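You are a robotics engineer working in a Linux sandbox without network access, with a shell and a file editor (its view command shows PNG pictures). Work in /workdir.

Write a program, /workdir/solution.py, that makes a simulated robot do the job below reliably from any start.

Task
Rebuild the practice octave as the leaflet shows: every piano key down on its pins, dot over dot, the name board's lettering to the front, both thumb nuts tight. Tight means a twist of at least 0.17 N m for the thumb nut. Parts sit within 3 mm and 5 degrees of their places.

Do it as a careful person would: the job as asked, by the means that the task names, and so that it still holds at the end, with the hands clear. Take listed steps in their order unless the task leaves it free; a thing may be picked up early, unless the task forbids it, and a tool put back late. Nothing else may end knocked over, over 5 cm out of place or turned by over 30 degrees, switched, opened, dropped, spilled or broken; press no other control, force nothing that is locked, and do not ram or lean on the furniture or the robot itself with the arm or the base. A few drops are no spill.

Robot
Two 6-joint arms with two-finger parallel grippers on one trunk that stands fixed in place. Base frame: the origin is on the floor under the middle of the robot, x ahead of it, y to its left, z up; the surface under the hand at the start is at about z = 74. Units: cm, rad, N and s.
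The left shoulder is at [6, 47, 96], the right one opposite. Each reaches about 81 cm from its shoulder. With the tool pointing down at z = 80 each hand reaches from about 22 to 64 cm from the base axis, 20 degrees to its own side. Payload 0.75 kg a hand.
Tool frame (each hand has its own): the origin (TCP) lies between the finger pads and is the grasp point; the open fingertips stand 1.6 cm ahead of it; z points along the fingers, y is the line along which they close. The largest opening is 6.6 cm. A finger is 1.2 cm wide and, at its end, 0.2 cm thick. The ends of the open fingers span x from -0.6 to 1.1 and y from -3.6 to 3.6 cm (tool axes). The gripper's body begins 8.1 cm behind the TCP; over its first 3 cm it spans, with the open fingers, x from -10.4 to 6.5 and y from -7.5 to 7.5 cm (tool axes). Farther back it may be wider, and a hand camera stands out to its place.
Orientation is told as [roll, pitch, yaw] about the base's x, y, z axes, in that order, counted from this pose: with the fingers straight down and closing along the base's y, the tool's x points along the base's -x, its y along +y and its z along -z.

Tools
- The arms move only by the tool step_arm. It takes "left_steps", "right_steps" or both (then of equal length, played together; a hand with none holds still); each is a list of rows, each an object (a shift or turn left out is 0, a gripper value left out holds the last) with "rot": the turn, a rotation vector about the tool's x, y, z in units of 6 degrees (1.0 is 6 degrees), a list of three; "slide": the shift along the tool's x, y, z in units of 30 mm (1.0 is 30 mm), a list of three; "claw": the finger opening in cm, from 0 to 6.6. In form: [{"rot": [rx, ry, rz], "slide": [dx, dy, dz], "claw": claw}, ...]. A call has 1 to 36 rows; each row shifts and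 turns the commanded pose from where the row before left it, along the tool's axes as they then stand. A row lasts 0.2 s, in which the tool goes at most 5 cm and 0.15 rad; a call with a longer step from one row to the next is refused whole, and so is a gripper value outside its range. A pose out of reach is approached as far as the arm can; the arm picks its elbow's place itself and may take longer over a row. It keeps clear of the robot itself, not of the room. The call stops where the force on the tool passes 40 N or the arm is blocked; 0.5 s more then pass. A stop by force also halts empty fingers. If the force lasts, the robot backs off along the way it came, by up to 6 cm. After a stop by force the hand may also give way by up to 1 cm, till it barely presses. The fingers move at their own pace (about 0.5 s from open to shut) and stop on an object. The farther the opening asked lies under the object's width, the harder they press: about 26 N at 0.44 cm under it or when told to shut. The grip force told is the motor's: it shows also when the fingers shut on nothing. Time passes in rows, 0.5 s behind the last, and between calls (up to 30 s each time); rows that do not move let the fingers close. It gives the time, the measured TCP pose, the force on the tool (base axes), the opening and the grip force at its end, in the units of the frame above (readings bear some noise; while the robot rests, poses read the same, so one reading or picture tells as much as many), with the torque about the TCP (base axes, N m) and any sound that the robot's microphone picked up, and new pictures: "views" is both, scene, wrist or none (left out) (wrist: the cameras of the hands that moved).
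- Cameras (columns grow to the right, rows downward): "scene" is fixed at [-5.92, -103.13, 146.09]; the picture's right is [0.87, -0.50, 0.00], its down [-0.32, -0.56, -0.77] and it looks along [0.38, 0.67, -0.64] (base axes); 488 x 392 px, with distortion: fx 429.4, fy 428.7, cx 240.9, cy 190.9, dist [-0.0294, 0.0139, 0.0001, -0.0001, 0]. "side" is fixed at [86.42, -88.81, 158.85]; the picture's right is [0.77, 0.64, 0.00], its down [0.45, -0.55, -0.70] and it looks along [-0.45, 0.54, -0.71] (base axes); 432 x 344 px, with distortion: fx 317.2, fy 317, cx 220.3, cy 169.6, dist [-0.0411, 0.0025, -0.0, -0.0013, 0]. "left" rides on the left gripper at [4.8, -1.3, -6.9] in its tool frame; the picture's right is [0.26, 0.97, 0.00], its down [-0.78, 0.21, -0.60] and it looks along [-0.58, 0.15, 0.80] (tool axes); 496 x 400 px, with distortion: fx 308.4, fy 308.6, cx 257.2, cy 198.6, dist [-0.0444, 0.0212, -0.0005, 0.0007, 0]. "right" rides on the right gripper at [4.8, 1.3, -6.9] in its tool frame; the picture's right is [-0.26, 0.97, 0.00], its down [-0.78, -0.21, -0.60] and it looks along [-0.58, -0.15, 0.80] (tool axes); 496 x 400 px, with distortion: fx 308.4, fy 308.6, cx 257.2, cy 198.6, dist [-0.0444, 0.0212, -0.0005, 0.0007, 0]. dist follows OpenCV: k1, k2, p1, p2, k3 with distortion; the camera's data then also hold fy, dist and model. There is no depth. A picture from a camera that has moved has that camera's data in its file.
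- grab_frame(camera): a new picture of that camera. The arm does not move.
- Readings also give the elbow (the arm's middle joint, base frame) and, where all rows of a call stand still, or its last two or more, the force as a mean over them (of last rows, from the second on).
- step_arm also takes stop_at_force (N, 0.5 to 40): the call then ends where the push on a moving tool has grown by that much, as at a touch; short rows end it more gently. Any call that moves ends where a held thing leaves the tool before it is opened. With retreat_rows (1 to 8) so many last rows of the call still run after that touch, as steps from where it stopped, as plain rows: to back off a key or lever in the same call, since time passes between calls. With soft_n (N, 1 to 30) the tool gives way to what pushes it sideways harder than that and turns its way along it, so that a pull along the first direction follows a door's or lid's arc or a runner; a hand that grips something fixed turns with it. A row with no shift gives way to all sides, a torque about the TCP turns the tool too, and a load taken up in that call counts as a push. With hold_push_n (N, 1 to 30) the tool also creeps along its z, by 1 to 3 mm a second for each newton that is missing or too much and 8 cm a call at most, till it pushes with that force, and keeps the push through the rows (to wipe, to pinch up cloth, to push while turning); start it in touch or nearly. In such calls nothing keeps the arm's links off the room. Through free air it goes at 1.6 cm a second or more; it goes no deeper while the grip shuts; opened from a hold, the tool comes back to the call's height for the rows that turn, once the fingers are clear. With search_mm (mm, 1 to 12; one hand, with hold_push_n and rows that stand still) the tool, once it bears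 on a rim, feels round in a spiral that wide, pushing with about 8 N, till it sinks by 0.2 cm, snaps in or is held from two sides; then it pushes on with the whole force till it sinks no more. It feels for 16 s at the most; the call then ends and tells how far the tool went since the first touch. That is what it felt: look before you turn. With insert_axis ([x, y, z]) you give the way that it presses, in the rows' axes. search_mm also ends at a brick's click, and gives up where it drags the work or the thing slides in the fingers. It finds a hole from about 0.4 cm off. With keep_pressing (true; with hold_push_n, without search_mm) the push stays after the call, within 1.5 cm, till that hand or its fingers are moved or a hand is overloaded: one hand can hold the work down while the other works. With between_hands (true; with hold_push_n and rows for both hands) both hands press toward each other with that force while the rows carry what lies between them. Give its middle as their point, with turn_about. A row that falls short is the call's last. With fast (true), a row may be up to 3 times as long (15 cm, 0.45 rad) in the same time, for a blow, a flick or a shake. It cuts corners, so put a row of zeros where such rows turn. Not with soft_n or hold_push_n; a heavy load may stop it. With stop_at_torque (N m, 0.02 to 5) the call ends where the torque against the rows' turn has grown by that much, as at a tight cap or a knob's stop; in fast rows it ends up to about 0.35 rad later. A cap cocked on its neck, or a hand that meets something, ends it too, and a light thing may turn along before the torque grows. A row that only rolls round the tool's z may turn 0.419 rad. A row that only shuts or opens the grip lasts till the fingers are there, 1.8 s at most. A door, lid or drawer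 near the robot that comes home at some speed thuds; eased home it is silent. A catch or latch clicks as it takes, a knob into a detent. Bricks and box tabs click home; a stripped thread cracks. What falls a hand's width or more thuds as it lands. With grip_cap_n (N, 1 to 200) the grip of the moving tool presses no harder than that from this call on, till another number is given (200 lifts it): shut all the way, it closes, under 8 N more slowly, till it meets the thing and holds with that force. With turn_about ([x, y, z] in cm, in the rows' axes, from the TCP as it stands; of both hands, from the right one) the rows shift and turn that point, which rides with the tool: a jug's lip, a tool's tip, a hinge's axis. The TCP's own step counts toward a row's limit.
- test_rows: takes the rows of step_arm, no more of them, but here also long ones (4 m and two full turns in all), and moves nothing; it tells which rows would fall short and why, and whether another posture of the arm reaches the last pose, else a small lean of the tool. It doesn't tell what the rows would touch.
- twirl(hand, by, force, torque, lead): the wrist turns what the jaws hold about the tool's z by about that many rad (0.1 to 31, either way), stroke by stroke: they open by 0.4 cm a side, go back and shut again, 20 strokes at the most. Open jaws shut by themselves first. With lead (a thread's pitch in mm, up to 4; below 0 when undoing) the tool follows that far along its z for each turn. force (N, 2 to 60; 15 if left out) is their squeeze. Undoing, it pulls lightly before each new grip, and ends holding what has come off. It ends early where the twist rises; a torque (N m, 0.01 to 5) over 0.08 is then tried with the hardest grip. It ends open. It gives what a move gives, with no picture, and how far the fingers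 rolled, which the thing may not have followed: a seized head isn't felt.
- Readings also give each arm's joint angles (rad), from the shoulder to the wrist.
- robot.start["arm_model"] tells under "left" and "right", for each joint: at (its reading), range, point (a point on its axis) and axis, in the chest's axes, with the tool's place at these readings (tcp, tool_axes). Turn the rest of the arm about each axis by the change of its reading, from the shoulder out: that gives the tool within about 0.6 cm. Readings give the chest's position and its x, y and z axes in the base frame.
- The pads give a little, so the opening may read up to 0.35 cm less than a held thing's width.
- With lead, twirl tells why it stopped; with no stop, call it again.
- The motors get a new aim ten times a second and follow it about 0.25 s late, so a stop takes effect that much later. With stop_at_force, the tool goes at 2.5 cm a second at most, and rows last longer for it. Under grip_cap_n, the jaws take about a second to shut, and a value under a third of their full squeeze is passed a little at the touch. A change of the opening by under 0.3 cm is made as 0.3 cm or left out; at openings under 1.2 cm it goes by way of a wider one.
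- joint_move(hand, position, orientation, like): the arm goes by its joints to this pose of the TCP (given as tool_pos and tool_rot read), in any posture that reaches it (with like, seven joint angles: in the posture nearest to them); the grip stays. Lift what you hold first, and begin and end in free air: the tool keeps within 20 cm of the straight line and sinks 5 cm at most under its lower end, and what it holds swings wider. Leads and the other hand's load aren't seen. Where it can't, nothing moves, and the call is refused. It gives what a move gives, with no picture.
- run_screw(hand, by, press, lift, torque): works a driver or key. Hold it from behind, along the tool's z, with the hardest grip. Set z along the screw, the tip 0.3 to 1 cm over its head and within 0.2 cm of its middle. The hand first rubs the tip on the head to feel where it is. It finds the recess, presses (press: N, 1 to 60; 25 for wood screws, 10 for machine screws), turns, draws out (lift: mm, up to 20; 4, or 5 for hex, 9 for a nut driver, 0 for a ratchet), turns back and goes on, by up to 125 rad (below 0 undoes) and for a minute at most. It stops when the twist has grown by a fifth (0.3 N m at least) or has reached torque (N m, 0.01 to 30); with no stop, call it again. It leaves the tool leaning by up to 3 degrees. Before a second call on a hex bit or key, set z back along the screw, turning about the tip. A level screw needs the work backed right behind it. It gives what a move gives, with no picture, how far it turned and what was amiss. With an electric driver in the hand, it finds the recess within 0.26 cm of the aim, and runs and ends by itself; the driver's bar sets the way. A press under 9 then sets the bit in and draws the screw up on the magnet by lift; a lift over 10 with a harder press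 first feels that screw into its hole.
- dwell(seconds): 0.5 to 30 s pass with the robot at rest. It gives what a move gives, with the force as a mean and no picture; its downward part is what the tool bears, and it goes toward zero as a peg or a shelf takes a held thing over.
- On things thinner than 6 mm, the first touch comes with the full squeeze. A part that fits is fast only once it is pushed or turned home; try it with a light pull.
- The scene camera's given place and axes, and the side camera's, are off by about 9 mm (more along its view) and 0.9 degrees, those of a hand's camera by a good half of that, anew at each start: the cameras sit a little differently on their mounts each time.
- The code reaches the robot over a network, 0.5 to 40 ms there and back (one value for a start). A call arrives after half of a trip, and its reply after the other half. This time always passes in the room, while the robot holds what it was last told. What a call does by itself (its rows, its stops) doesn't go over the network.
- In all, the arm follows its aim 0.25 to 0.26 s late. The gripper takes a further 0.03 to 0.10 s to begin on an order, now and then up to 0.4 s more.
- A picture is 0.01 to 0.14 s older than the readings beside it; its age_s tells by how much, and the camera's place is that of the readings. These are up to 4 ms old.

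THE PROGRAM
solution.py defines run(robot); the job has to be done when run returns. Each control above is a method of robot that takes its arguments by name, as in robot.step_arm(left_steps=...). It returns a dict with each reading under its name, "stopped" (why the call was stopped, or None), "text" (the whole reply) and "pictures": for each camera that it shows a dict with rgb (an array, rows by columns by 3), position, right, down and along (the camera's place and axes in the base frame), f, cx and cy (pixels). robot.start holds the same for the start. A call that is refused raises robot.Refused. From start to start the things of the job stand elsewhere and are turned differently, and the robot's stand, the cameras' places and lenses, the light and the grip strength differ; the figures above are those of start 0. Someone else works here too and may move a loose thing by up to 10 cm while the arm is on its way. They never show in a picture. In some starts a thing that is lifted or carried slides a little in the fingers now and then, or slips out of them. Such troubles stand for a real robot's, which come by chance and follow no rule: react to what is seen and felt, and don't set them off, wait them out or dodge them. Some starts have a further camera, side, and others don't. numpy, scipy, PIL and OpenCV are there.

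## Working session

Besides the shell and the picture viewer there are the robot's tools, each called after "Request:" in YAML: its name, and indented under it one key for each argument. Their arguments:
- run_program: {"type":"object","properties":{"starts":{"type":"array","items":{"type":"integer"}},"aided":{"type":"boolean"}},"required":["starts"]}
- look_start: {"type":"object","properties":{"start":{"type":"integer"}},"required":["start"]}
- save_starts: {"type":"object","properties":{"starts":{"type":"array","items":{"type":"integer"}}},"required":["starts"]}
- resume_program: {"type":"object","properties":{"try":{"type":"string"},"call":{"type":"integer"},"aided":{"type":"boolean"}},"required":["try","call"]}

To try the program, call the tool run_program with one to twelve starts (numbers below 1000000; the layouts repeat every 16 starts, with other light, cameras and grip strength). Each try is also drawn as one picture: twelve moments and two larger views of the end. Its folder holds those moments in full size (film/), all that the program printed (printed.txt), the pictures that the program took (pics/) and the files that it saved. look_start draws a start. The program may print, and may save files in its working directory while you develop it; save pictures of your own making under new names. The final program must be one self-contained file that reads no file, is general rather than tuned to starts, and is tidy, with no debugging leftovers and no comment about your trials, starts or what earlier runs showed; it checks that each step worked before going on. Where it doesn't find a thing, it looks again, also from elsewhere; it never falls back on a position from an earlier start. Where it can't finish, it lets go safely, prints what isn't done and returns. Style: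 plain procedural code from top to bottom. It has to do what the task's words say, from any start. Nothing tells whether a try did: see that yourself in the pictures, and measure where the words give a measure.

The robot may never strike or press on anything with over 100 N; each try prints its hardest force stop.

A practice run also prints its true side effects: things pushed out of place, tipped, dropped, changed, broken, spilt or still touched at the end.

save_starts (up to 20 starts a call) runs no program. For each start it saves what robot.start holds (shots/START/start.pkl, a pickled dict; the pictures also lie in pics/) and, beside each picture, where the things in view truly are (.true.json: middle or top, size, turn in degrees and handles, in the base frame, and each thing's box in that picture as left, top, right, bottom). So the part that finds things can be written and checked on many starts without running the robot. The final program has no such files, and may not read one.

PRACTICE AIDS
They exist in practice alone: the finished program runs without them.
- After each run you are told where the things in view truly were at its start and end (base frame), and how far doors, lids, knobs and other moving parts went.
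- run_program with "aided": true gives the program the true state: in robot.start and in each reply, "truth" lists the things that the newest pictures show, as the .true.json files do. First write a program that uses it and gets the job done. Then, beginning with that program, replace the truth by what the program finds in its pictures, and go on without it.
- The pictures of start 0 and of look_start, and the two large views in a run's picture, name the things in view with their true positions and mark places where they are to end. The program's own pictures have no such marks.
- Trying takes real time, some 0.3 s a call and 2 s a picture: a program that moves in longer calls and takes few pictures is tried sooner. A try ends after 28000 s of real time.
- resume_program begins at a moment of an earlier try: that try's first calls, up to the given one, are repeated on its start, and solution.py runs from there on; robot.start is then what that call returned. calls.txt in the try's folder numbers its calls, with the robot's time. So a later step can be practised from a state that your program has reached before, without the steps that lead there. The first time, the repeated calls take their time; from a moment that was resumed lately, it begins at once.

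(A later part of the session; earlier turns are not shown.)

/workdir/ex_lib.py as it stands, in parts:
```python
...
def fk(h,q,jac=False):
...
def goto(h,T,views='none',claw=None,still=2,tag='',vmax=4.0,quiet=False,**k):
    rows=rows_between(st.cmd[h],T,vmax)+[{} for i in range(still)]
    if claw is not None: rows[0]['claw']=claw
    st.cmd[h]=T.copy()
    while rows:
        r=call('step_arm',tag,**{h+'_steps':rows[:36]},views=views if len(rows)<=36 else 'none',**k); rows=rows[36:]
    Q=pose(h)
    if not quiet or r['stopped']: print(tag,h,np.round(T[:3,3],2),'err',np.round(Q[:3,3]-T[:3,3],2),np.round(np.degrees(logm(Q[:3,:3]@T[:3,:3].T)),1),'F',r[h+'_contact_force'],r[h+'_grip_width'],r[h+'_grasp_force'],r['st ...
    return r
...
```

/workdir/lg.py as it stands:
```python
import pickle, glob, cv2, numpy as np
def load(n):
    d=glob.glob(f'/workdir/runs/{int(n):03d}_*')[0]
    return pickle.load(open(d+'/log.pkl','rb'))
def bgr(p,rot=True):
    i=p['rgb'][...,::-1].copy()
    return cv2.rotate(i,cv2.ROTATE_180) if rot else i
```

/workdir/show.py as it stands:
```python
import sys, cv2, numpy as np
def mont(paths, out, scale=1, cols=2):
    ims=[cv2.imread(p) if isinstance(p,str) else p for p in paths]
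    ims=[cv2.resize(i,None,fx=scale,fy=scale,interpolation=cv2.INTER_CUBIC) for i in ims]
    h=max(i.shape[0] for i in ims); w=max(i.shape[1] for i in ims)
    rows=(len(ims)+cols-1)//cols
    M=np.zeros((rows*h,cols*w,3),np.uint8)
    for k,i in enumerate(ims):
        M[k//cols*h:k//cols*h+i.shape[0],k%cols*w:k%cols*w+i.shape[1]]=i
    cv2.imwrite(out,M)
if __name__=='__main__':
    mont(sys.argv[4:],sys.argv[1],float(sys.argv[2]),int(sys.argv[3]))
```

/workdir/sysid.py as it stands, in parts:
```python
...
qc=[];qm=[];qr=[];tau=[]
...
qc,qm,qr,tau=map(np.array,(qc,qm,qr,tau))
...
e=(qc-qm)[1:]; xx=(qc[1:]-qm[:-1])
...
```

View /workdir/tmp/a.png

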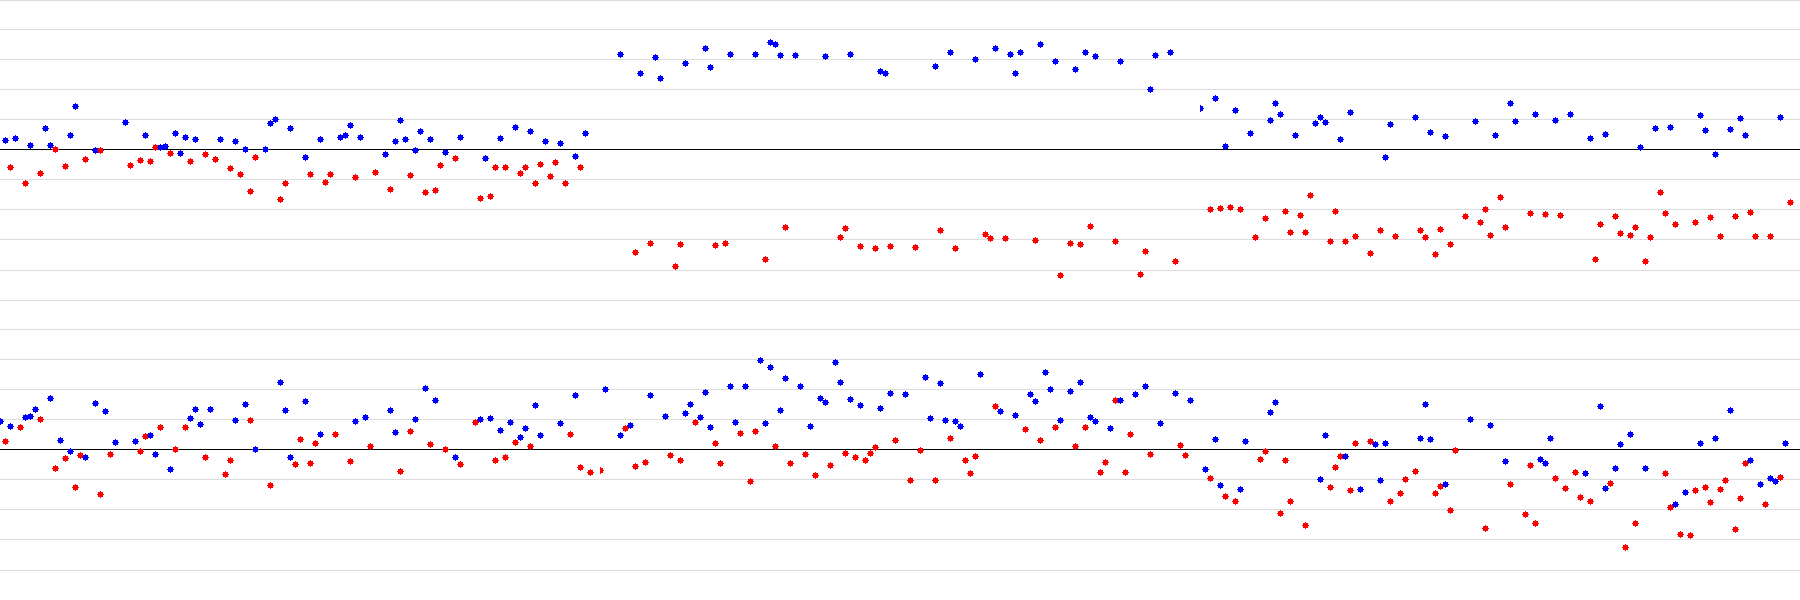

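```bash
cd /workdir; cat >> sysid.py <<'E'
print('---')
dq=qc[1:]-qc[:-1]
thr=[.008,.02,.015,.008,.012,.01]
RES=np.full(e.shape,np.nan)
for j in range(6):
    m=abs(xx[:,j])>thr[j]
    A=np.c_[np.sign(xx[m,j]),np.ones(m.sum())]; c=np.linalg.lstsq(A,e[m,j],rcond=None)[0]; r=e[m,j]-A@c; RES[m,j]=r
    A2=np.c_[A,dq[m]]; c2=np.linalg.lstsq(A2,e[m,j],rcond=None)[0]
    A3=np.c_[A,(qc[1:]-qc.mean(0))[m]]; c3=np.linalg.lstsq(A3,e[m,j],rcond=None)[0]
    best=min(((e[m,j]-(B:=np.c_[A,np.sin(w*qc[1:][m,j]),np.cos(w*qc[1:][m,j])])@np.linalg.lstsq(B,e[m,j],rcond=None)[0]).std(),w) for w in np.arange(20,5000,3.))
    print(j,c,r.std().round(4),'dq',(e[m,j]-A2@c2).std().round(4),c2[2:],'q',(e[m,j]-A3@c3).std().round(4),'periodic',best)
m=~np.isnan(RES)
print(np.array([[np.corrcoef(RES[m[:,a]&m[:,b],a],RES[m[:,a]&m[:,b],b])[0,1] for a in range(6)] for b in range(6)]).round(2))
for j in range(6):
    k=m[1:,j]&m[:-1,j]; print(j,'autocorr',np.corrcoef(RES[1:,j][k],RES[:-1,j][k])[0,1].round(2), [np.nanstd(RES[i::3,j]).round(4) for i in (2,0,1)])
E
python3 sysid.py | sed -n '/---/,$p'
```

```text
---
0 [ 0.0027 -0.0009] 0.002 dq 0.0019 [ 0.0006 -0.0179 -0.0177 -0.0292 -0.0253 -0.0027] q 0.0019 periodic (np.float64(0.0019233808768889873), np.float64(3980.0))
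1 [ 0.0156 -0.0004] 0.0019 dq 0.0018 [ 0.0113 -0.0215 -0.0039 -0.0074 -0.0069 -0.0111] q 0.0019 periodic (np.float64(0.0016673103426527018), np.float64(3110.0))
2 [ 0.0083 -0.0042] 0.0025 dq 0.0025 [-0.0122 -0.0162 -0.016   0.     -0.0128  0.0054] q 0.0024 periodic (np.float64(0.002346359268876908), np.float64(2345.0))
3 [0.0024 0.0021] 0.0032 dq 0.0031 [ 0.013   0.0332  0.0355  0.0306  0.0343 -0.0054] q 0.0031 periodic (np.float64(0.0029907662458365687), np.float64(2339.0))
4 [0.0041 0.0039] 0.0031 dq 0.003 [-0.0057  0.0116  0.017   0.008   0.0231  0.0172] q 0.003 periodic (np.float64(0.0028221393979943423), np.float64(4937.0))
5 [ 0.0031 -0.0038] 0.0043 dq 0.0042 [-0.0304 -0.029  -0.0205 -0.0163 -0.019   0.0363] q 0.0042 periodic (np.float64(0.0040019132256889), np.float64(3005.0))
[[ 1.   -0.04  0.08 -0.76 -0.08  0.8 ]
 [-0.04  1.   -0.74  0.06  0.41 -0.04]
 [ 0.08 -0.74  1.   -0.09 -0.82 -0.07]
 [-0.76  0.06 -0.09  1.    0.07 -0.78]
 [-0.08  0.41 -0.82  0.07  1.   -0.02]
 [ 0.8  -0.04 -0.07 -0.78 -0.02  1.  ]]
0 autocorr 0.03 [np.float64(0.002), np.float64(0.002), np.float64(0.002)]
1 autocorr 0.15 [np.float64(0.0023), np.float64(0.0018), np.float64(0.0014)]
2 autocorr 0.17 [np.float64(0.0025), np.float64(0.0021), np.float64(0.0027)]
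3 autocorr 0.08 [np.float64(0.0032), np.float64(0.0028), np.float64(0.0033)]
4 autocorr -0.16 [np.float64(0.0028), np.float64(0.0023), np.float64(0.0034)]
5 autocorr 0.04 [np.float64(0.0039), np.float64(0.0044), np.float64(0.0046)]
```

```bash
cd /workdir; cat >> sysid.py <<'E'
print('===')
m=~np.isnan(RES)
C=np.array([[np.mean(RES[m[:,a]&m[:,b],a]*RES[m[:,a]&m[:,b],b]) for a in range(6)] for b in range(6)])
T,J=fk(h,qc.mean(0),True); print(np.sqrt(np.abs(np.diag(J@C@J.T))))
print(qc.mean(0))
E
python3 sysid.py | sed -n '/===/,$p'
```

```text
===
[0.036  0.0417 0.0458 0.0023 0.0024 0.0024]
[0.8081 0.1117 2.1101 0.0037 0.9224 0.8062]
```

```bash
cd /workdir; mkdir -p src; cat > src/a_geo.py <<'E'
import itertools
from types import SimpleNamespace as Record

import cv2
import numpy as np
from scipy.spatial import ConvexHull
from scipy.spatial.transform import Rotation

# ---------------------------------------------------------------- poses (4 x 4, cm)

X, Y, Z = np.eye(3)
DOWN = np.diag([-1.0, 1.0, -1.0])


def turn(vector):
    return cv2.Rodrigues(np.array(vector, float))[0]


def turn_vector(matrix):
    return Rotation.from_matrix(matrix).as_rotvec()


def pose(position=(0, 0, 0), matrix=np.eye(3)):
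    result = np.eye(4)
    result[:3, :3], result[:3, 3] = matrix, position
    return result


def inverse(a):
    return pose(-a[:3, :3].T @ a[:3, 3], a[:3, :3].T)


def apply(a, points):
    return np.asarray(points) @ a[:3, :3].T + a[:3, 3]


def twist(six):
    return pose(six[:3], turn(six[3:]))


def untwist(a):
    return np.r_[a[:3, 3], turn_vector(a[:3, :3])]


def shifted(a, shift):
    return pose(a[:3, 3] + shift, a[:3, :3])


def gap(a, b):
    """Shift and turn from pose a to pose b, in the axes that both are given in."""
    return np.r_[b[:3, 3] - a[:3, 3], turn_vector(b[:3, :3] @ a[:3, :3].T)]


def nudged(a, six):
    return pose(a[:3, 3] + six[:3], turn(six[3:]) @ a[:3, :3])


def norm(vector):
    return float(np.linalg.norm(vector))


# ---------------------------------------------------------------- shapes made of convex solids

PAINTS = {
    "table": (88, 122, 98), "board": (222, 174, 112), "wood": (226, 198, 132), "white": (232, 236, 238),
    "black": (42, 40, 42), "mahogany": (108, 56, 50), "felt": (52, 84, 62), "steel": (150, 122, 88),
    "brass": (150, 122, 48), "hole": (62, 52, 36), "finger": (52, 50, 50),
    "red": (222, 70, 74), "orange": (238, 146, 78), "yellow": (232, 226, 80), "green": (66, 164, 82),
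    "teal": (66, 176, 190), "blue": (66, 100, 216), "purple": (122, 66, 180), "pink": (232, 156, 206),
}
PAINT = {name: number for number, name in enumerate(PAINTS)}
LOG_PAINTS = np.log(np.array(list(PAINTS.values())) + 15.0)


def solid(points, paint, traced=True):
    """A convex solid; only the edges of traced solids are sought in pictures."""
    return Record(points=np.array(points, float), paint=PAINT[paint], traced=traced)


def box(xs, ys, zs, paint, traced=True):
    return solid(list(itertools.product(xs, ys, zs)), paint, traced)


def rod(x, y, radius, zs, paint, sides=12, traced=True):
    angles = (np.arange(sides) + 0.5) * 2 * np.pi / sides
    radius = radius * (1 + 3.3 / sides ** 2)
    return solid([(x + radius * np.cos(a), y + radius * np.sin(a), z) for z in zs for a in angles], paint, traced)


def padded(rows, length):
    return rows[np.minimum(np.arange(length), len(rows) - 1)]


def shape(solids):
    """Packs solids into arrays of corners, face planes and edges."""
    all_planes, edges, faces = [], [], []
    for number, item in enumerate(solids):
        planes = ConvexHull(item.points).equations
        planes = planes[np.unique(planes.round(4) + 0.0, axis=0, return_index=True)[1]]
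        on_face = np.abs(item.points @ planes[:, :3].T + planes[:, 3]) < 1e-4
        all_planes.append(padded(planes, 18))
        for i, j in itertools.combinations(range(len(planes)), 2) if item.traced else ():
            shared = np.flatnonzero(on_face[:, i] & on_face[:, j])
            if len(shared) == 2:
                edges.append((number, *shared))
                faces.append((planes[i], planes[j]))
    corners = np.array([padded(item.points, 32) for item in solids])
    edges, faces = np.array(edges, int).reshape(-1, 3), np.array(faces).reshape(-1, 2, 4)
    return Record(corners=corners, planes=np.array(all_planes), paint=np.array([item.paint for item in solids]),
                  edges=edges, ends=corners[edges[:, :1], edges[:, 1:]], faces=faces,
                  sharp=(faces[:, 0, :3] * faces[:, 1, :3]).sum(1) < 0.68,
                  low=corners.min((0, 1)), high=corners.max((0, 1)))
E
cat > src/c_vis.py <<'E'


# ---------------------------------------------------------------- matching shapes to pictures

def to_pixels(picture, flat):
    """Pixels of points on the camera's plane z = 1."""
    x, y = flat[..., 0], flat[..., 1]
    k1, k2, p1, p2, k3 = picture.get("dist", np.zeros(5))
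    r = np.minimum(x * x + y * y, 2.5)
    scale = 1 + r * (k1 + r * (k2 + r * k3))
    column = picture["f"] * (x * scale + 2 * p1 * x * y + p2 * (r + 2 * x * x)) + picture["cx"]
    row = picture.get("fy", picture["f"]) * (y * scale + p1 * (r + 2 * y * y) + 2 * p2 * x * y) + picture["cy"]
    return column.astype(np.float32), row.astype(np.float32)


def colours_at(picture, flat):
    """Colours at a two-dimensional array of such points, and which of them lie in the picture."""
    column, row = to_pixels(picture, flat)
    height, width = picture["rgb"].shape[:2]
    inside = (column > 2) & (column < width - 3) & (row > 2) & (row < height - 3)
    return cv2.remap(picture["rgb"].astype(np.float32), column, row, cv2.INTER_LINEAR), inside


def cast(bodies, flat):
    """Depth, paint, face normal and body of what each ray meets first; bodies are (shape, pose in camera)."""
    corners = np.concatenate([apply(a, form.corners) for form, a in bodies])
    planes = np.concatenate([form.planes @ inverse(a) for form, a in bodies])
    paints = np.concatenate([form.paint for form, a in bodies])
    owners = np.concatenate([np.full(len(form.paint), n) for n, (form, a) in enumerate(bodies)])
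    outline = corners[..., :2] / np.maximum(corners[..., 2:], 1e-3)
    crosses = (corners[..., 2].min(1) < 1e-3)[:, None]
    low, high = np.where(crosses, -9, outline.min(1)), np.where(crosses, 9, outline.max(1))
    near = ((flat[:, :1] > low[:, 0]) & (flat[:, :1] < high[:, 0])
            & (flat[:, 1:] > low[:, 1]) & (flat[:, 1:] < high[:, 1]))
    ray, item = np.nonzero(near)
    tested = planes[item]
    slope = tested[..., 0] * flat[ray, :1] + tested[..., 1] * flat[ray, 1:] + tested[..., 2]
    depth = -tested[..., 3] / np.where(np.abs(slope) < 1e-9, 1e-9, slope)
    entries = np.where(slope < 0, depth, -np.inf)
    entry, face = entries.max(1), entries.argmax(1)
    hits = np.flatnonzero((entry > 0) & (entry < np.where(slope >= 0, depth, np.inf).min(1)))
    hits = hits[np.argsort(entry[hits])]
    hits = hits[np.unique(ray[hits], return_index=True)[1]]
    met = Record(depth=np.full(len(flat), 999.0), paint=np.full(len(flat), PAINT["table"]),
                 normal=np.zeros((len(flat), 3)), body=np.full(len(flat), -1))
    met.depth[ray[hits]], met.paint[ray[hits]] = entry[hits], paints[item[hits]]
    met.normal[ray[hits]], met.body[ray[hits]] = tested[hits, face[hits], :3], owners[item[hits]]
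    return met


def edge_points(form, a, spacing):
    """Points in the camera's frame along those edges of a shape that face it, evenly spaced in the picture."""
    facing = form.faces @ inverse(a)[:, 3] > 0
    chosen = np.flatnonzero(np.where(form.sharp, facing.any(1), facing[:, 0] != facing[:, 1]))
    ends = apply(a, form.ends[chosen])
    walls = np.array([[1, 0, 0.9], [-1, 0, 0.9], [0, 1, 0.72], [0, -1, 0.72], [0, 0, 1]])
    first, last = ends[:, 0] @ walls.T - 0.2, ends[:, 1] @ walls.T - 0.2
    crossing = first / np.where(np.abs(first - last) < 1e-9, 1e-9, first - last)
    begin = np.where(first < 0, np.where(last < 0, 2, crossing), 0).max(1)
    end = np.where(last < 0, crossing, 1).min(1)
    kept = begin < end
    chosen, ends, begin, end = chosen[kept], ends[kept], begin[kept], end[kept]
    along = ends[:, 1] - ends[:, 0]
    p, q = ends[:, 0] + begin[:, None] * along, ends[:, 0] + end[:, None] * along
    span = q[:, :2] / q[:, 2:] - p[:, :2] / p[:, 2:]
    length = np.linalg.norm(span, axis=1)
    counts = (length / spacing + (chosen * 0.618) % 1).astype(int)
    edge = np.repeat(np.arange(len(counts)), counts)
    share = (np.arange(len(edge)) - np.repeat(np.cumsum(counts) - counts, counts) + 0.5) / counts[edge]
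    share = share * p[edge, 2] / (share * p[edge, 2] + (1 - share) * q[edge, 2])
    across = np.c_[-span[edge, 1], span[edge, 0]] / length[edge, None]
    return p[edge] + share[:, None] * (q - p)[edge], across, chosen[edge]


def find_edges(picture, bodies, sought, reach, spacing=6.0, masks=()):
    """For points on the visible edges of the sought bodies: the likeliest edges in the picture across them."""
    pixel = 1 / picture["f"]
    found = [edge_points(*bodies[n], spacing * pixel) for n in sought]
    points, across, edge = (np.concatenate(column) for column in zip(*found))
    body = np.concatenate([np.full(len(item[0]), n) for n, item in zip(sought, found)])
    flat, count = points[:, :2] / points[:, 2:], len(points)
    met = cast(bodies, np.concatenate([flat - 1.6 * pixel * across, flat + 1.6 * pixel * across, flat]))
    one, two = slice(0, count), slice(count, 2 * count)
    differs = met.paint[one] != met.paint[two]
    bends = (met.normal[one] * met.normal[two]).sum(1) < 0.75
    steps = np.abs(met.depth[one] - met.depth[two]) > 0.04 * points[:, 2]
    keep = (met.depth[2 * count:] > points[:, 2] - 0.08) & (differs | bends | steps)
    keep &= (met.body[one] == body) | (met.body[two] == body)
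    if len(masks):
        keep &= cast(masks, flat).depth > points[:, 2]
    change = (LOG_PAINTS[met.paint[two]] - LOG_PAINTS[met.paint[one]])[keep]
    seen = Record(points=points[keep], across=across[keep], flat=flat[keep], body=body[keep], edge=edge[keep],
                  clear=differs[keep], offsets=np.zeros((keep.sum(), 4)), odds=np.zeros((keep.sum(), 4)),
                  inside=np.zeros(keep.sum(), bool))
    if not keep.any():
        return seen

    stations = np.arange(-reach - 3, reach + 4)
    line = seen.flat[:, None] + stations[:, None] * pixel * seen.across[:, None]
    sideways = (seen.across[:, ::-1] * [pixel, -pixel])[:, None]
    profile, inside = colours_at(picture, line)
    for side in (-1.3, 1.3):
        profile += colours_at(picture, line + side * sideways)[0]
    profile /= 3
    slope = np.linalg.norm(profile[:, 4:-2] - profile[:, 2:-4], axis=2)
    logs = np.log(profile + 15)
    step = (logs[:, 5:-1] + logs[:, 6:] - logs[:, 1:-5] - logs[:, :-6]) / 2
    miss = step - change[:, None]
    spread = (0.3 ** 2 * np.ones((3, 3)) + 0.075 ** 2 * np.eye(3)
              + 0.35 ** 2 * change[:, :, None] * change[:, None, :])
    likeness = np.exp(-0.4 * np.einsum("nsi,nij,nsj->ns", miss, np.linalg.inv(spread), miss, optimize=True))
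    contrast = (slope / (profile[:, 3:-3].mean(2) + 25)) ** 2
    odds = (likeness + 0.01) * contrast / (contrast + 0.2 ** 2) * (inside[:, :-6] & inside[:, 6:])
    odds[:, 1:-1] *= (slope[:, 1:-1] >= slope[:, :-2]) & (slope[:, 1:-1] > slope[:, 2:])
    best = 1 + np.argsort(-odds[:, 1:-1], axis=1)[:, :4]
    before, peak, after = (np.take_along_axis(slope, best + k, 1) for k in (-1, 0, 1))
    seen.offsets = best - reach + np.clip(0.5 * (after - before) / (np.abs(2 * peak - before - after) + 1e-6), -1, 1)
    seen.odds = np.take_along_axis(odds, best, 1) * np.where(seen.clear, 1.0, 0.35)[:, None]
    seen.inside = inside[:, reach] & inside[:, reach + 6]
    return seen


def assign(seen, moved, blur):
    """Residuals and weights of edge points that have moved so many pixels, for a given uncertainty."""
    miss = seen.offsets - moved[:, None]
    odds = seen.odds * np.exp(-0.5 * (miss / blur) ** 2)
    total = odds.sum(1) + 1e-9
    return (odds * miss).sum(1) / total, total / (total + 0.08)


def edge_jacobian(points, across, focal, a):
    """Pixels across the edges per unit of a twist in the frame a (a pose in the camera's frame)."""
    slope = focal * np.c_[across, -(across * points[:, :2]).sum(1) / points[:, 2]] / points[:, 2:]
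    return np.c_[slope @ a[:3, :3], np.cross(points - a[:3, 3], slope) @ a[:3, :3]]
E
cat > dev.py <<'E'
import sys,os,pickle,glob,time
for f in sorted(glob.glob('/workdir/src/*.py')): exec(compile(open(f).read(),f,'exec'))
from show import mont
from lg import load,bgr
np.set_printoptions(precision=3,suppress=True,linewidth=170)
def campose(p): 
    return pose(p['position'],Rotation.from_matrix(np.array([p['right'],p['down'],p['along']]).T).as_matrix())
def overlay(pic,bodies,sought=None,scale=2,rot=True,masks=(),spacing=2.5,crop=None):
    im=cv2.resize(bgr(pic,False),None,fx=scale,fy=scale,interpolation=cv2.INTER_CUBIC)
    s=find_edges(pic,bodies,range(len(bodies)) if sought is None else sought,3,spacing,masks)
    if len(s.flat):
        r,w=assign(s,np.zeros(len(s.flat)),1.0)
        c,rr=to_pixels(pic,s.flat)
        for a,b,ww in zip(c,rr,w): cv2.circle(im,(int((a+.5)*scale*16-8),int((b+.5)*scale*16-8)),10,(255,255,0) if ww>0.4 else (255,0,255),-1,cv2.LINE_AA,4)
    if crop: im=im[crop[1]*scale:crop[3]*scale,crop[0]*scale:crop[2]*scale]
    return cv2.rotate(im,cv2.ROTATE_180) if rot else im
E
cat > bundle.py <<'E'
from dev import *
import json
def fit_cam(pic,bodies_w,C,sought,masks=(),sched=((20,8),(12,4),(6,2),(4,1)),sig=(1,1,1,.06,.06,.06)):
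    # C camera pose in world
    C0=C.copy(); W=np.diag(1/np.array(sig)**2)
    for reach,blur in sched:
        s=find_edges(pic,[(f,inverse(C)@a) for f,a in bodies_w],sought,reach,masks=masks)
        if not len(s.flat): return C,0,0
        J=-edge_jacobian(s.points,s.across,pic['f'],np.eye(4)); d=np.zeros(6); e0=untwist(inverse(C0)@C)
        for b in np.geomspace(blur,blur/2,6):
            r,w=assign(s,J@d,b); w2=w/(b*b*4)
            d+=np.linalg.solve((J.T*w2)@J+W,(J.T*w2)@r-W@(e0+d))
        C=C@twist(d)
    return C,w[s.clear&s.inside].mean(),np.sqrt((w*r*r).sum()/w.sum())
def bundle(build,par,free,pics,cams,masks,iters=4,reach=5,blur=1.5,fixcam=False,prior=0.3,camprior=None,verbose=True):
    """build(par)-> list of (solids, pose) ; optimises free params and camera poses"""
    for it in range(iters):
        B=build(par); shapes=[(shape(s),a) for s,a in B]
        def ends(B2): return [apply(a,np.array([padded(i.points,32) for i in s])[f.edges[:,:1],f.edges[:,1:]]) for (s,a),(f,_) in zip(B2,shapes)]
        E0=ends(B); dE=[]
        for k in free:
            p2=dict(par); p2[k]+=1e-3; dE.append([(a-b)/1e-3 for a,b in zip(ends(build(p2)),E0)])
        dE=[np.array([d[n] for d in dE]) for n in range(len(B))]
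        n=len(free); data=[]
        for pic,C,m in zip(pics,cams,masks):
            sought=[i for i in range(len(B)) if len(shapes[i][0].edges)]
            s=find_edges(pic,[(f,inverse(C)@a) for f,a in shapes],sought,reach,4,masks=m)
            Jc=-edge_jacobian(s.points,s.across,pic['f'],np.eye(4)); g=-Jc[:,:3]@C[:3,:3].T; Pw=apply(C,s.points)
            Jp=np.zeros((len(Pw),n))
            for b in sought:
                k=s.body==b; e=E0[b][s.edge[k]]; t=((Pw[k]-e[:,0])*(e[:,1]-e[:,0])).sum(1)/((e[:,1]-e[:,0])**2).sum(1)
                d=dE[b][:,s.edge[k]]; Jp[k]=np.einsum('pni,ni->np',d[:,:,0]*(1-t)[:,None]+d[:,:,1]*t[:,None],g[k])
            data.append((s,Jp,Jc))
        x=np.zeros(n); dc=np.zeros((len(pics),6))
        for b in np.geomspace(blur,blur*0.6,6):
            H=np.eye(n)/prior**2*10; g=-H@x; keep=[]; rs=[]
            for i,(s,Jp,Jc) in enumerate(data):
                r,w=assign(s,Jp@x+Jc@dc[i],b); rs.append((np.sqrt((w*r*r).sum()/(w.sum()+1e-9)),w.mean()))
                Hcc=(Jc.T*w)@Jc+np.diag([1,1,1,300,300,300.])*(1e9 if fixcam else 1); Hpc=(Jp.T*w)@Jc; gc=(Jc.T*w)@r; Hi=np.linalg.inv(Hcc)
                H=H+(Jp.T*w)@Jp-Hpc@Hi@Hpc.T; g=g+(Jp.T*w)@r-Hpc@Hi@gc; keep.append((Hi,Hpc,gc))
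            dx=np.linalg.solve(H,g); x+=dx
            for i,(Hi,Hpc,gc) in enumerate(keep): dc[i]+=Hi@(gc-Hpc.T@dx)
        for k,v in zip(free,x): par[k]+=v
        for i in range(len(cams)): cams[i]=cams[i]@twist(dc[i])
        if verbose: print('it',it,'rms,w',np.mean(rs,0),'maxstep',abs(x).max().round(3))
    return dict(zip(free,np.sqrt(np.diag(np.linalg.inv(H)))))
def pp(par,sd=None): print(' '.join(f"{k}={v:.3f}"+(f"({sd[k]:.2f})" if sd and k in sd and sd[k]>0.015 else '') for k,v in par.items()))
E
cat > fit_finger.py <<'E'
from bundle import *
s,L=load(4)
F=[(e['r'],h) for e in L if e['tag']=='fing' for h in e['r']['pictures']]
ims=[]
for k in (0,4,8):
    im=cv2.resize(bgr(F[k][0]['pictures']['right'],False),None,fx=2,fy=2,interpolation=cv2.INTER_CUBIC)
    im=np.clip(255*(im/150.)**0.8,0,255).astype(np.uint8); ims.append(im)
im=cv2.imread('runs/004_start0/film/11_251s.png') if 0 else None
p=s['pictures']['scene']; ims.append(cv2.resize(np.clip(bgr(p,False)[0:100,160:284]*1.6,0,255).astype(np.uint8),None,fx=8,fy=8,interpolation=cv2.INTER_CUBIC))
mont(ims,'tmp/a.png',1,2)
for h in ('left','right'):
    r=F[0 if h=='right' else 1][0]; T=pose(r[h+'_tool_pos'],Rotation.from_euler('xyz',r[h+'_tool_rot']).as_matrix()@DOWN); print(inverse(T)@campose(r['pictures'][h]))
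E
python3 fit_finger.py
```

```text
[[ 0.256 -0.775 -0.578  4.875]
 [ 0.967  0.205  0.153 -1.338]
 [ 0.    -0.597  0.802 -6.867]
 [ 0.     0.     0.     1.   ]]
[[-0.255 -0.777 -0.576  4.747]
 [ 0.967 -0.205 -0.152  1.264]
 [-0.    -0.596  0.803 -6.866]
 [ 0.     0.     0.     1.   ]]
```

View /workdir/tmp/a.png

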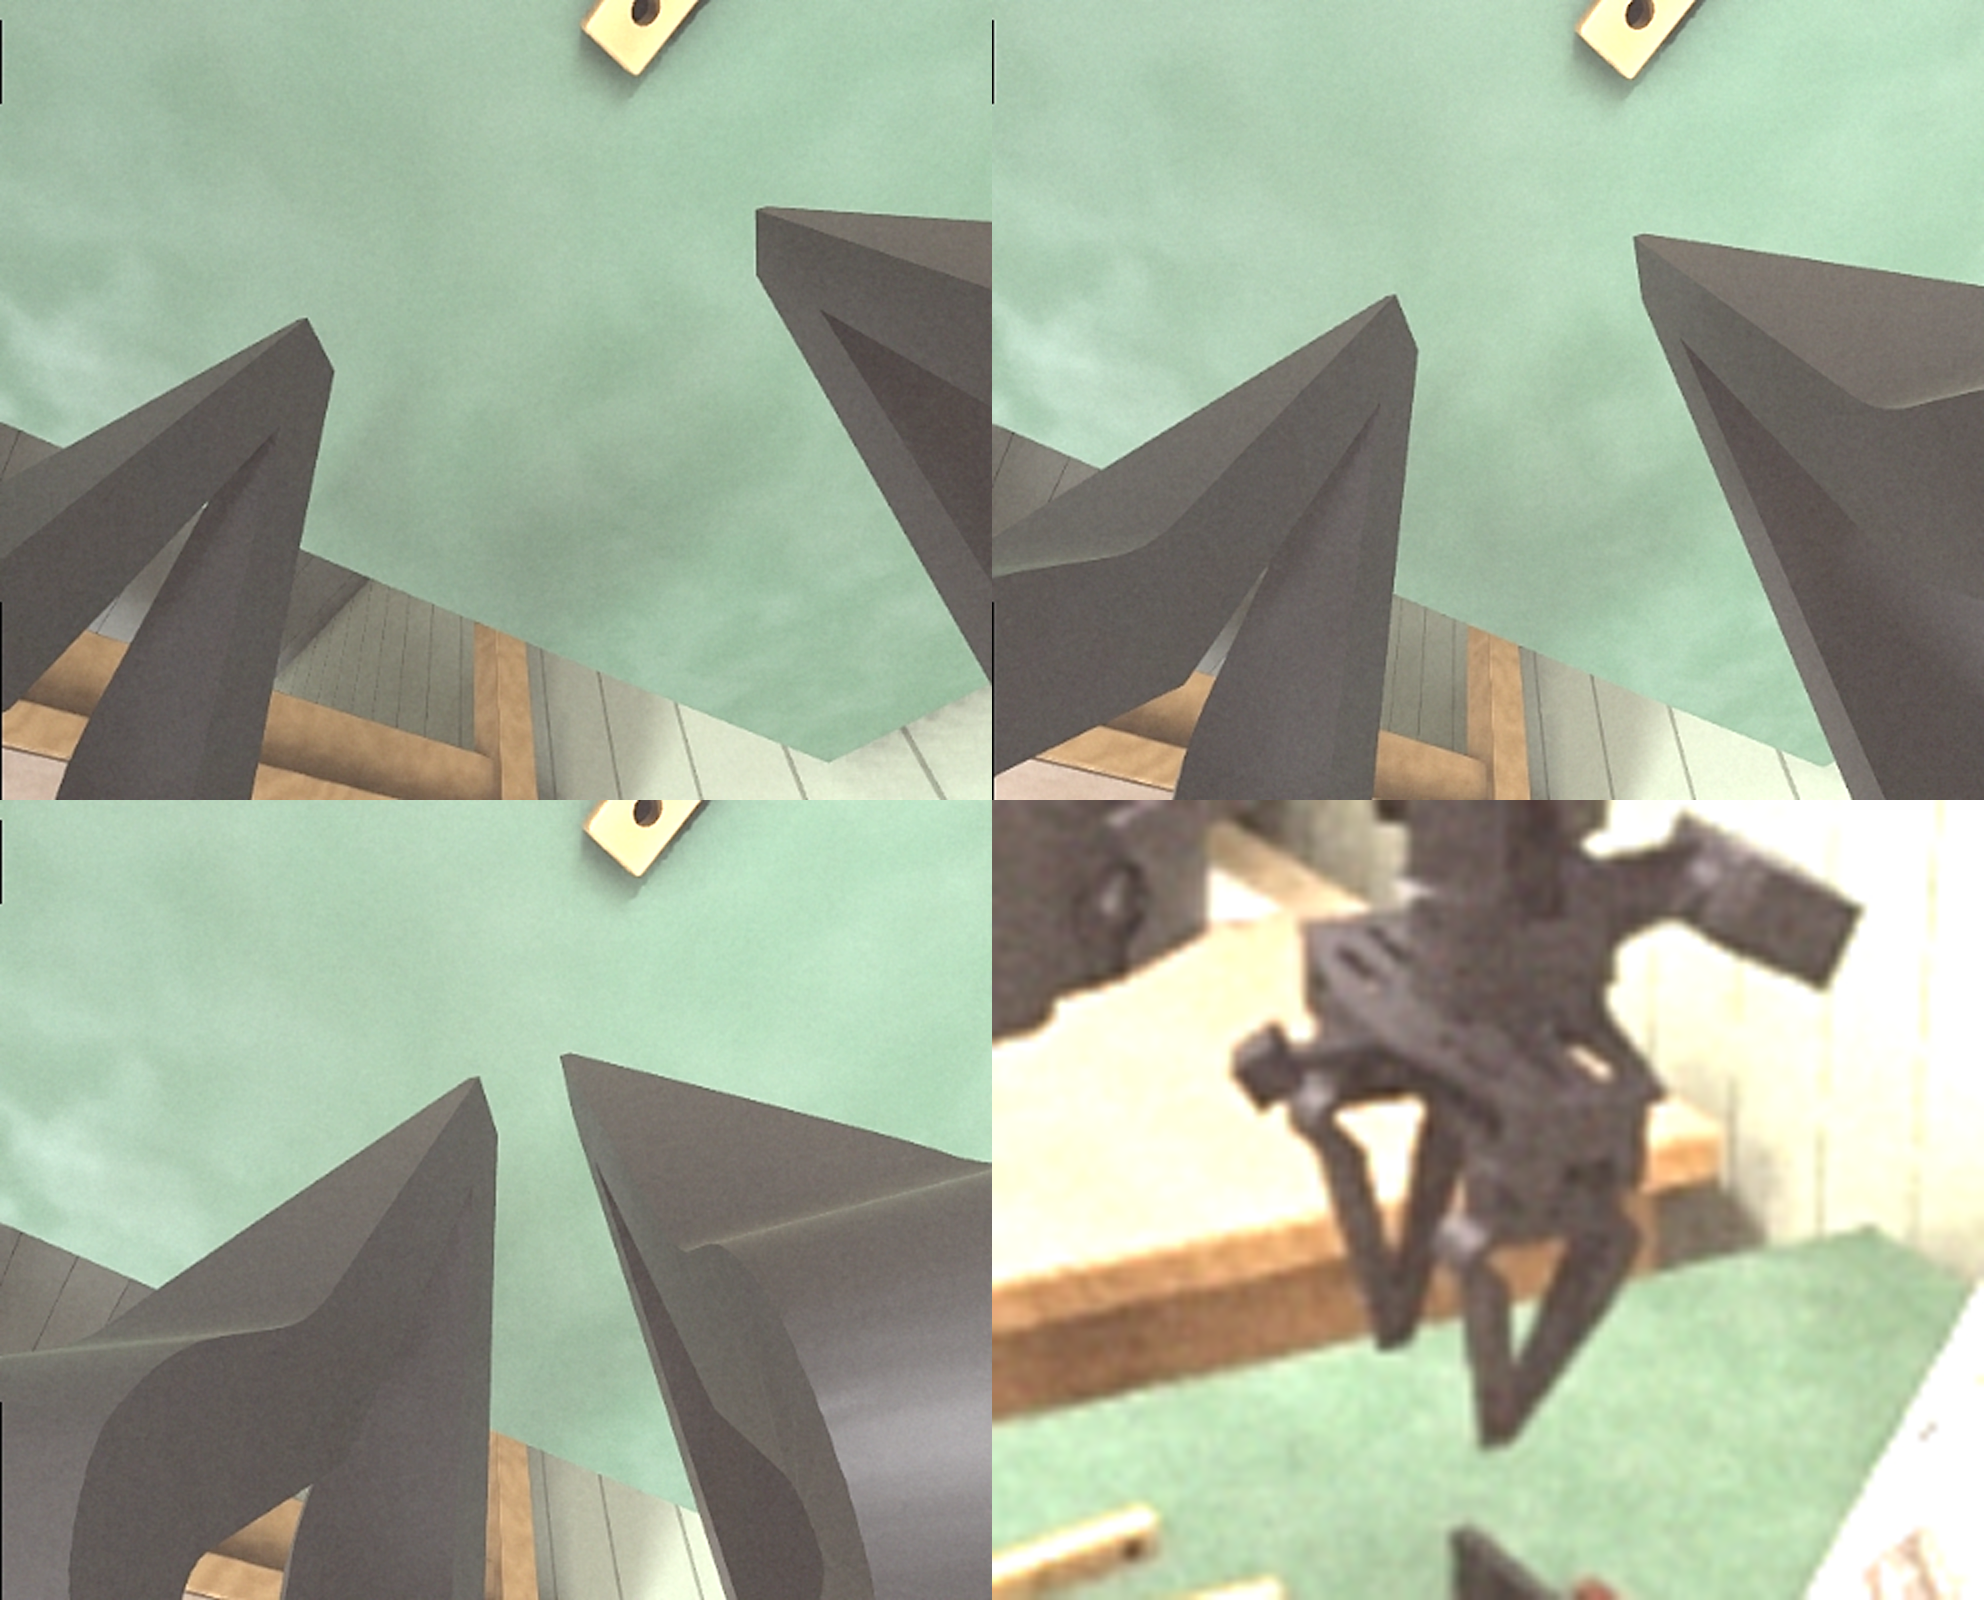

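```bash
cd /workdir; cat > fit_finger.py <<'E'
from bundle import *
s,L=load(4)
F=[(e['r'],h) for e in L if e['tag']=='fing' for h in e['r']['pictures']]
def toolpose(r,h): return pose(r[h+'_tool_pos'],Rotation.from_euler('xyz',r[h+'_tool_rot']).as_matrix()@DOWN)
r=F[0][0]; p=r['pictures']['right']; C=inverse(toolpose(r,'right'))@campose(p)
def bp(u,v,y):
    n=cv2.undistortPoints(np.array([[[u/2-.25,v/2-.25]]]),np.array([[p['f'],0,p['cx']],[0,p['fy'],p['cy']],[0,0,1]]),p['dist'])[0,0]
    d=C[:3,:3]@np.r_[n,1]; return C[:3,3]+d*(y-C[1,3])/d[1]
for n,u,v,y in [('tip+x',756,209,3.3),('tip-x',757,274,3.3),('tip+x',306,318,-3.3),('tip-x',334,372,-3.3),('edge-x',990,680,3.4),('edge-x',255,798,-3.4),('edge+x',990,288,3.4),('edge+x',0,555,-3.4),('knee',885,405,1.9),('knee',145,548,-1.9),('knee',300,520,-.75),('round',75,700,-.75),('round',690,448,.75),('round',870,790,.75)]: print(n,bp(u,v,y))
E
python3 fit_finger.py
```

```text
tip+x [ 1.709  3.3   -0.006]
tip-x [0.854 3.3   0.046]
tip+x [ 0.847 -3.3    1.977]
tip-x [-0.252 -3.3    1.968]
edge-x [ 0.005  3.4   -4.685]
edge-x [-1.755 -3.4   -4.158]
edge+x [ 2.639  3.4   -3.846]
edge+x [ 2.211 -3.4   -3.94 ]
knee [ 3.661  1.9   -5.699]
knee [ 2.298 -1.9   -4.247]
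knee [ 2.317 -0.75  -4.275]
round [ 3.113 -0.75  -5.809]
round [  8.168   0.75  -10.49 ]
round [ 6.978  0.75  -7.621]
```

```bash
cd /workdir; cat > fit_finger.py <<'E'
from bundle import *
from scipy.optimize import least_squares
s,L=load(4)
F=[(e['r'],h) for e in L if e['tag']=='fing' for h in e['r']['pictures']]
def toolpose(r,h): return pose(r[h+'_tool_pos'],Rotation.from_euler('xyz',r[h+'_tool_rot']).as_matrix()@DOWN)
r=F[0][0]; p=r['pictures']['right']; C=inverse(toolpose(r,'right'))@campose(p)
obs=[(756,209,3.3,1),(757,274,3.3,0),(306,318,-3.3,1),(334,372,-3.3,0),(1634-992,236,1.755,1),(1642-992,300,1.755,0),(1395-992,294,-1.755,1),(1418-992,351,-1.755,0),(560,255,.6,1),(479,277,-.6,1),(497,335,-.6,0)]
def res(x):
    Cc=C@twist(np.r_[0,0,0,x[:3]]); Cc[1,3]+=x[3]; o=[]
    for u,v,y,k in obs:
        P=apply(inverse(Cc),[x[4+k],y+np.sign(y)*x[7],x[6]]); c,rr=to_pixels(p,P[:2]/P[2]*np.ones(2,np.float64)); n=P[:2]/P[2]
        rr2=n@n; sc=1+p['dist'][0]*rr2+p['dist'][1]*rr2**2
        o+=[p['f']*n[0]*sc+p['cx']-(u/2-.25),p['fy']*n[1]*sc+p['cy']-(v/2-.25)]
    return np.r_[o,x[:3]/0.01*0.5]
x=least_squares(res,[0,0,0,0,0,1,1.3,0]); print(x.x,np.abs(x.fun).max())
x=x.x; C=C@twist(np.r_[0,0,0,x[:3]]); C[1,3]+=x[3]
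def bp(u,v,y):
    n=cv2.undistortPoints(np.array([[[u/2-.25,v/2-.25]]]),np.array([[p['f'],0,p['cx']],[0,p['fy'],p['cy']],[0,0,1]]),p['dist'])[0,0]
    d=C[:3,:3]@np.r_[n,1]; return C[:3,3]+d*(y-C[1,3])/d[1]
for g in (0,0.1,0.2):
  print(g)
  for n,u,v,y in [('edge-x',990,680,3.3),('edge-x',255,798,-3.3),('edge+x',990,288,3.3),('edge+x',0,555,-3.3),('knee',885,405,1.75),('knee',145,548,-1.75),('knee',300,520,-.6),('round',75,700,-.6)]: print(n,bp(u,v,y+np.sign(y)*(g+x[7])),end='; ')
pickle.dump(C,open('tmp/C0.pkl','wb'))
E
python3 fit_finger.py
```

```text
[ 0.     0.005  0.001 -0.426  0.144  1.149  1.253 -0.005] 0.6526804799784429
0
edge-x [-0.652  3.295 -4.399]; edge-x [-1.059 -3.295 -4.437]; edge+x [ 2.347  3.295 -3.438]; edge+x [ 2.479 -3.295 -4.244]; knee [ 3.218  1.745 -5.229]; knee [ 2.729 -1.745 -4.705]; knee [ 2.998 -0.595 -5.001]; round [ 3.575 -0.595 -6.105]; 0.1
edge-x [-0.872  3.395 -4.299]; edge-x [-1.2   -3.395 -4.379]; edge+x [ 2.249  3.395 -3.298]; edge+x [ 2.424 -3.395 -4.18 ]; knee [ 3.05   1.845 -5.048]; knee [ 2.65  -1.845 -4.621]; knee [ 2.876 -0.695 -4.871]; round [ 3.494 -0.695 -6.052]; 0.2
edge-x [-1.091  3.495 -4.198]; edge-x [-1.34  -3.495 -4.32 ]; edge+x [ 2.151  3.495 -3.159]; edge+x [ 2.369 -3.495 -4.117]; knee [ 2.881  1.945 -4.867]; knee [ 2.572 -1.945 -4.538]; knee [ 2.754 -0.795 -4.741]; round [ 3.412 -0.795 -5.999]; 
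```

```bash
cd /workdir; cat > fit_finger.py <<'E'
from bundle import *
s,L=load(4)
F=[(e['r'],h) for e in L if e['tag']=='fing' for h in e['r']['pictures']]
def toolpose(r,h): return pose(r[h+'_tool_pos'],Rotation.from_euler('xyz',r[h+'_tool_rot']).as_matrix()@DOWN)
par=dict(x0=0.144,x1=1.149,zt=1.253,g=0.0,t=0.12,xa=-1.6,xb=2.55,s=0.33,tb=1.0,xc=2.55)
ZB=-4.6
def fingers(p,w):
    out=[]
    for sg in (1,-1):
        y=w/2+p['g']
        pts=[(x,sg*yy,p['zt']) for x in (p['x0'],p['x1']) for yy in (y,y+p['t'])]
        pts+=[(p['xa'],sg*(y+p['s']),ZB),(p['xb'],sg*(y+p['s']),ZB),(p['xa'],sg*(y+p['s']+p['tb']),ZB),(p['xb'],sg*(y+p['s']+p['tb']),ZB)]
        out.append(solid(pts,'finger'))
    return out
def fit(views,cams,par,free,sched):
    # views: (pic,w,camidx); shared cameras
    for reach,blur in sched:
        n=len(free); N=n+6*len(cams); data=[]
        for pic,w,ci in views:
            so=fingers(par,w); f=shape(so); C=cams[ci]
            s=find_edges(pic,[(f,inverse(C))],[0],reach,4)
            Pw=apply(C,s.points); k=s.clear&(Pw[:,2]>-3.6)&s.inside
            def ends(so): return np.array([padded(i.points,32) for i in so])[f.edges[:,:1],f.edges[:,1:]]
            E0=ends(so); e=E0[s.edge]; t=((Pw-e[:,0])*(e[:,1]-e[:,0])).sum(1)/((e[:,1]-e[:,0])**2).sum(1)
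            J=np.zeros((len(Pw),N)); Jc=-edge_jacobian(s.points,s.across,pic['f'],np.eye(4)); g=-Jc[:,:3]@C[:3,:3].T
            J[:,n+6*ci:n+6*ci+6]=Jc
            for i,kk in enumerate(free):
                p2=dict(par); p2[kk]+=1e-3; d=((ends(fingers(p2,w))-E0)/1e-3)[s.edge]
                J[:,i]=((d[:,0]*(1-t)[:,None]+d[:,1]*t[:,None])*g).sum(1)
            s.odds*=k[:,None]; data.append((s,J,k))
        x=np.zeros(N); W=np.r_[np.full(n,0.1),np.tile(np.r_[[1/.4**2]*3,[1/.01**2]*3],len(cams))]*0.5
        e0=np.r_[np.zeros(n),np.concatenate([untwist(inverse(a)@b) for a,b in zip(cams0,cams)])]
        for b in np.geomspace(blur,blur/2,8):
            H=np.diag(W); g=-W*(e0+x); st=[]
            for s,J,k in data:
                r,w=assign(s,J@x,b); st.append((np.sqrt((w*r*r).sum()/(w.sum()+1e-9)),w[k].mean())); w=w/max(b,0.7)**2/4; H=H+(J.T*w)@J; g=g+(J.T*w)@r
            x+=np.linalg.solve(H,g)
        for i,kk in enumerate(free): par[kk]+=x[i]
        for i in range(len(cams)): cams[i]=cams[i]@twist(x[n+6*i:n+6*i+6])
    return np.array(st)
views=[(r['pictures'][h],max(r[h+'_grip_width'],0),0 if h=='right' else 1) for r,h in F[:10]]
cams0=[inverse(toolpose(r,h))@campose(r['pictures'][h]) for r,h in F[:2]]; cams=[pickle.load(open('tmp/C0.pkl','rb')),cams0[1].copy()]
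S=((30,14),(20,8),(10,4),(5,2),(4,1))
fit(views,cams,par,[],S)
print(fit(views,cams,par,['x0','g','t','xa','xb','s','tb'],S[2:]+S[3:])); pp(par)
for sn in range(1,16):
    d=pickle.load(open(f'shots/{sn}/start.pkl','rb'))
    for h in ('right','left'):
        views.append((d['pictures'][h],d[h+'_grip_width'],len(cams))); cams0.append(inverse(toolpose(d,h))@campose(d['pictures'][h])); cams.append(cams0[-1].copy())
fit(views,cams,par,[],((45,20),)+S)
st=fit(views,cams,par,['x0','x1','zt','g','t','xa','xb','s','tb'],S[2:]+S[3:]); pp(par); print(st[10:].T)
E=np.array([np.r_[b[:3,3]-a[:3,3],turn_vector(b[:3,:3]@a[:3,:3].T)] for a,b in zip(cams0,cams)]); print(E.mean(0),E.std(0)); print(E[:12])
print(np.array([c[:3,3] for c in cams0[::2]]).std(0))
mont([overlay(views[k][0],[(shape(fingers(par,views[k][1])),inverse(cams[views[k][2]]))],scale=1,rot=False,spacing=5) for k in (0,1,4,5,8,9,12,15,19)],'tmp/a.png',1,3)
E
python3 fit_finger.py
```

```text
[[0.136 0.8  ]
 [0.158 0.592]
 [0.232 0.81 ]
 [0.221 0.501]
 [0.153 0.835]
 [0.164 0.631]
 [0.19  0.854]
 [0.163 0.656]
 [0.157 0.834]
 [0.251 0.694]]
x0=0.142 x1=1.149 zt=1.253 g=-0.008 t=0.170 xa=-2.009 xb=2.267 s=0.598 tb=2.220 xc=2.550
x0=-0.204 x1=0.803 zt=1.627 g=-0.006 t=0.168 xa=-2.452 xb=2.027 s=0.628 tb=2.327 xc=2.550
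[[0.118 0.129 0.092 0.147 0.09  0.124 0.245 0.125 0.079 0.168 0.09  0.123 0.093 0.114 0.116 0.112 0.102 0.135 0.125 0.166 0.091 0.156 0.134 0.134 0.139 0.133 0.143
  0.142 0.161 0.281]
 [0.585 0.513 0.669 0.538 0.628 0.606 0.469 0.601 0.554 0.471 0.571 0.55  0.701 0.575 0.558 0.57  0.571 0.556 0.646 0.476 0.628 0.552 0.484 0.504 0.418 0.541 0.615
  0.5   0.556 0.53 ]]
[-0.     0.047  0.    -0.003 -0.    -0.   ] [0.441 0.315 0.497 0.005 0.005 0.009]
[[-0.336 -0.387  0.327 -0.001 -0.    -0.004]
 [ 0.431  0.726 -0.474 -0.007 -0.006  0.001]
 [-0.288 -0.026  0.665  0.002 -0.002  0.001]
 [-0.161  0.764  0.223 -0.008 -0.006 -0.012]
 [ 0.406  0.319 -0.706 -0.003 -0.001 -0.004]
 [-0.205  0.184  0.315 -0.013  0.004 -0.002]
 [ 0.622  0.087 -0.538  0.006 -0.008 -0.004]
 [-0.128  0.02  -0.197 -0.002 -0.002 -0.014]
 [ 0.43  -0.279 -0.797 -0.003  0.008 -0.017]
 [ 0.053  0.065 -0.059 -0.002  0.002  0.008]
 [ 0.967  0.396 -0.673  0.006 -0.003 -0.004]
 [-0.246  0.079 -0.108 -0.014 -0.002  0.008]]
[0.027 0.021 0.017]
```

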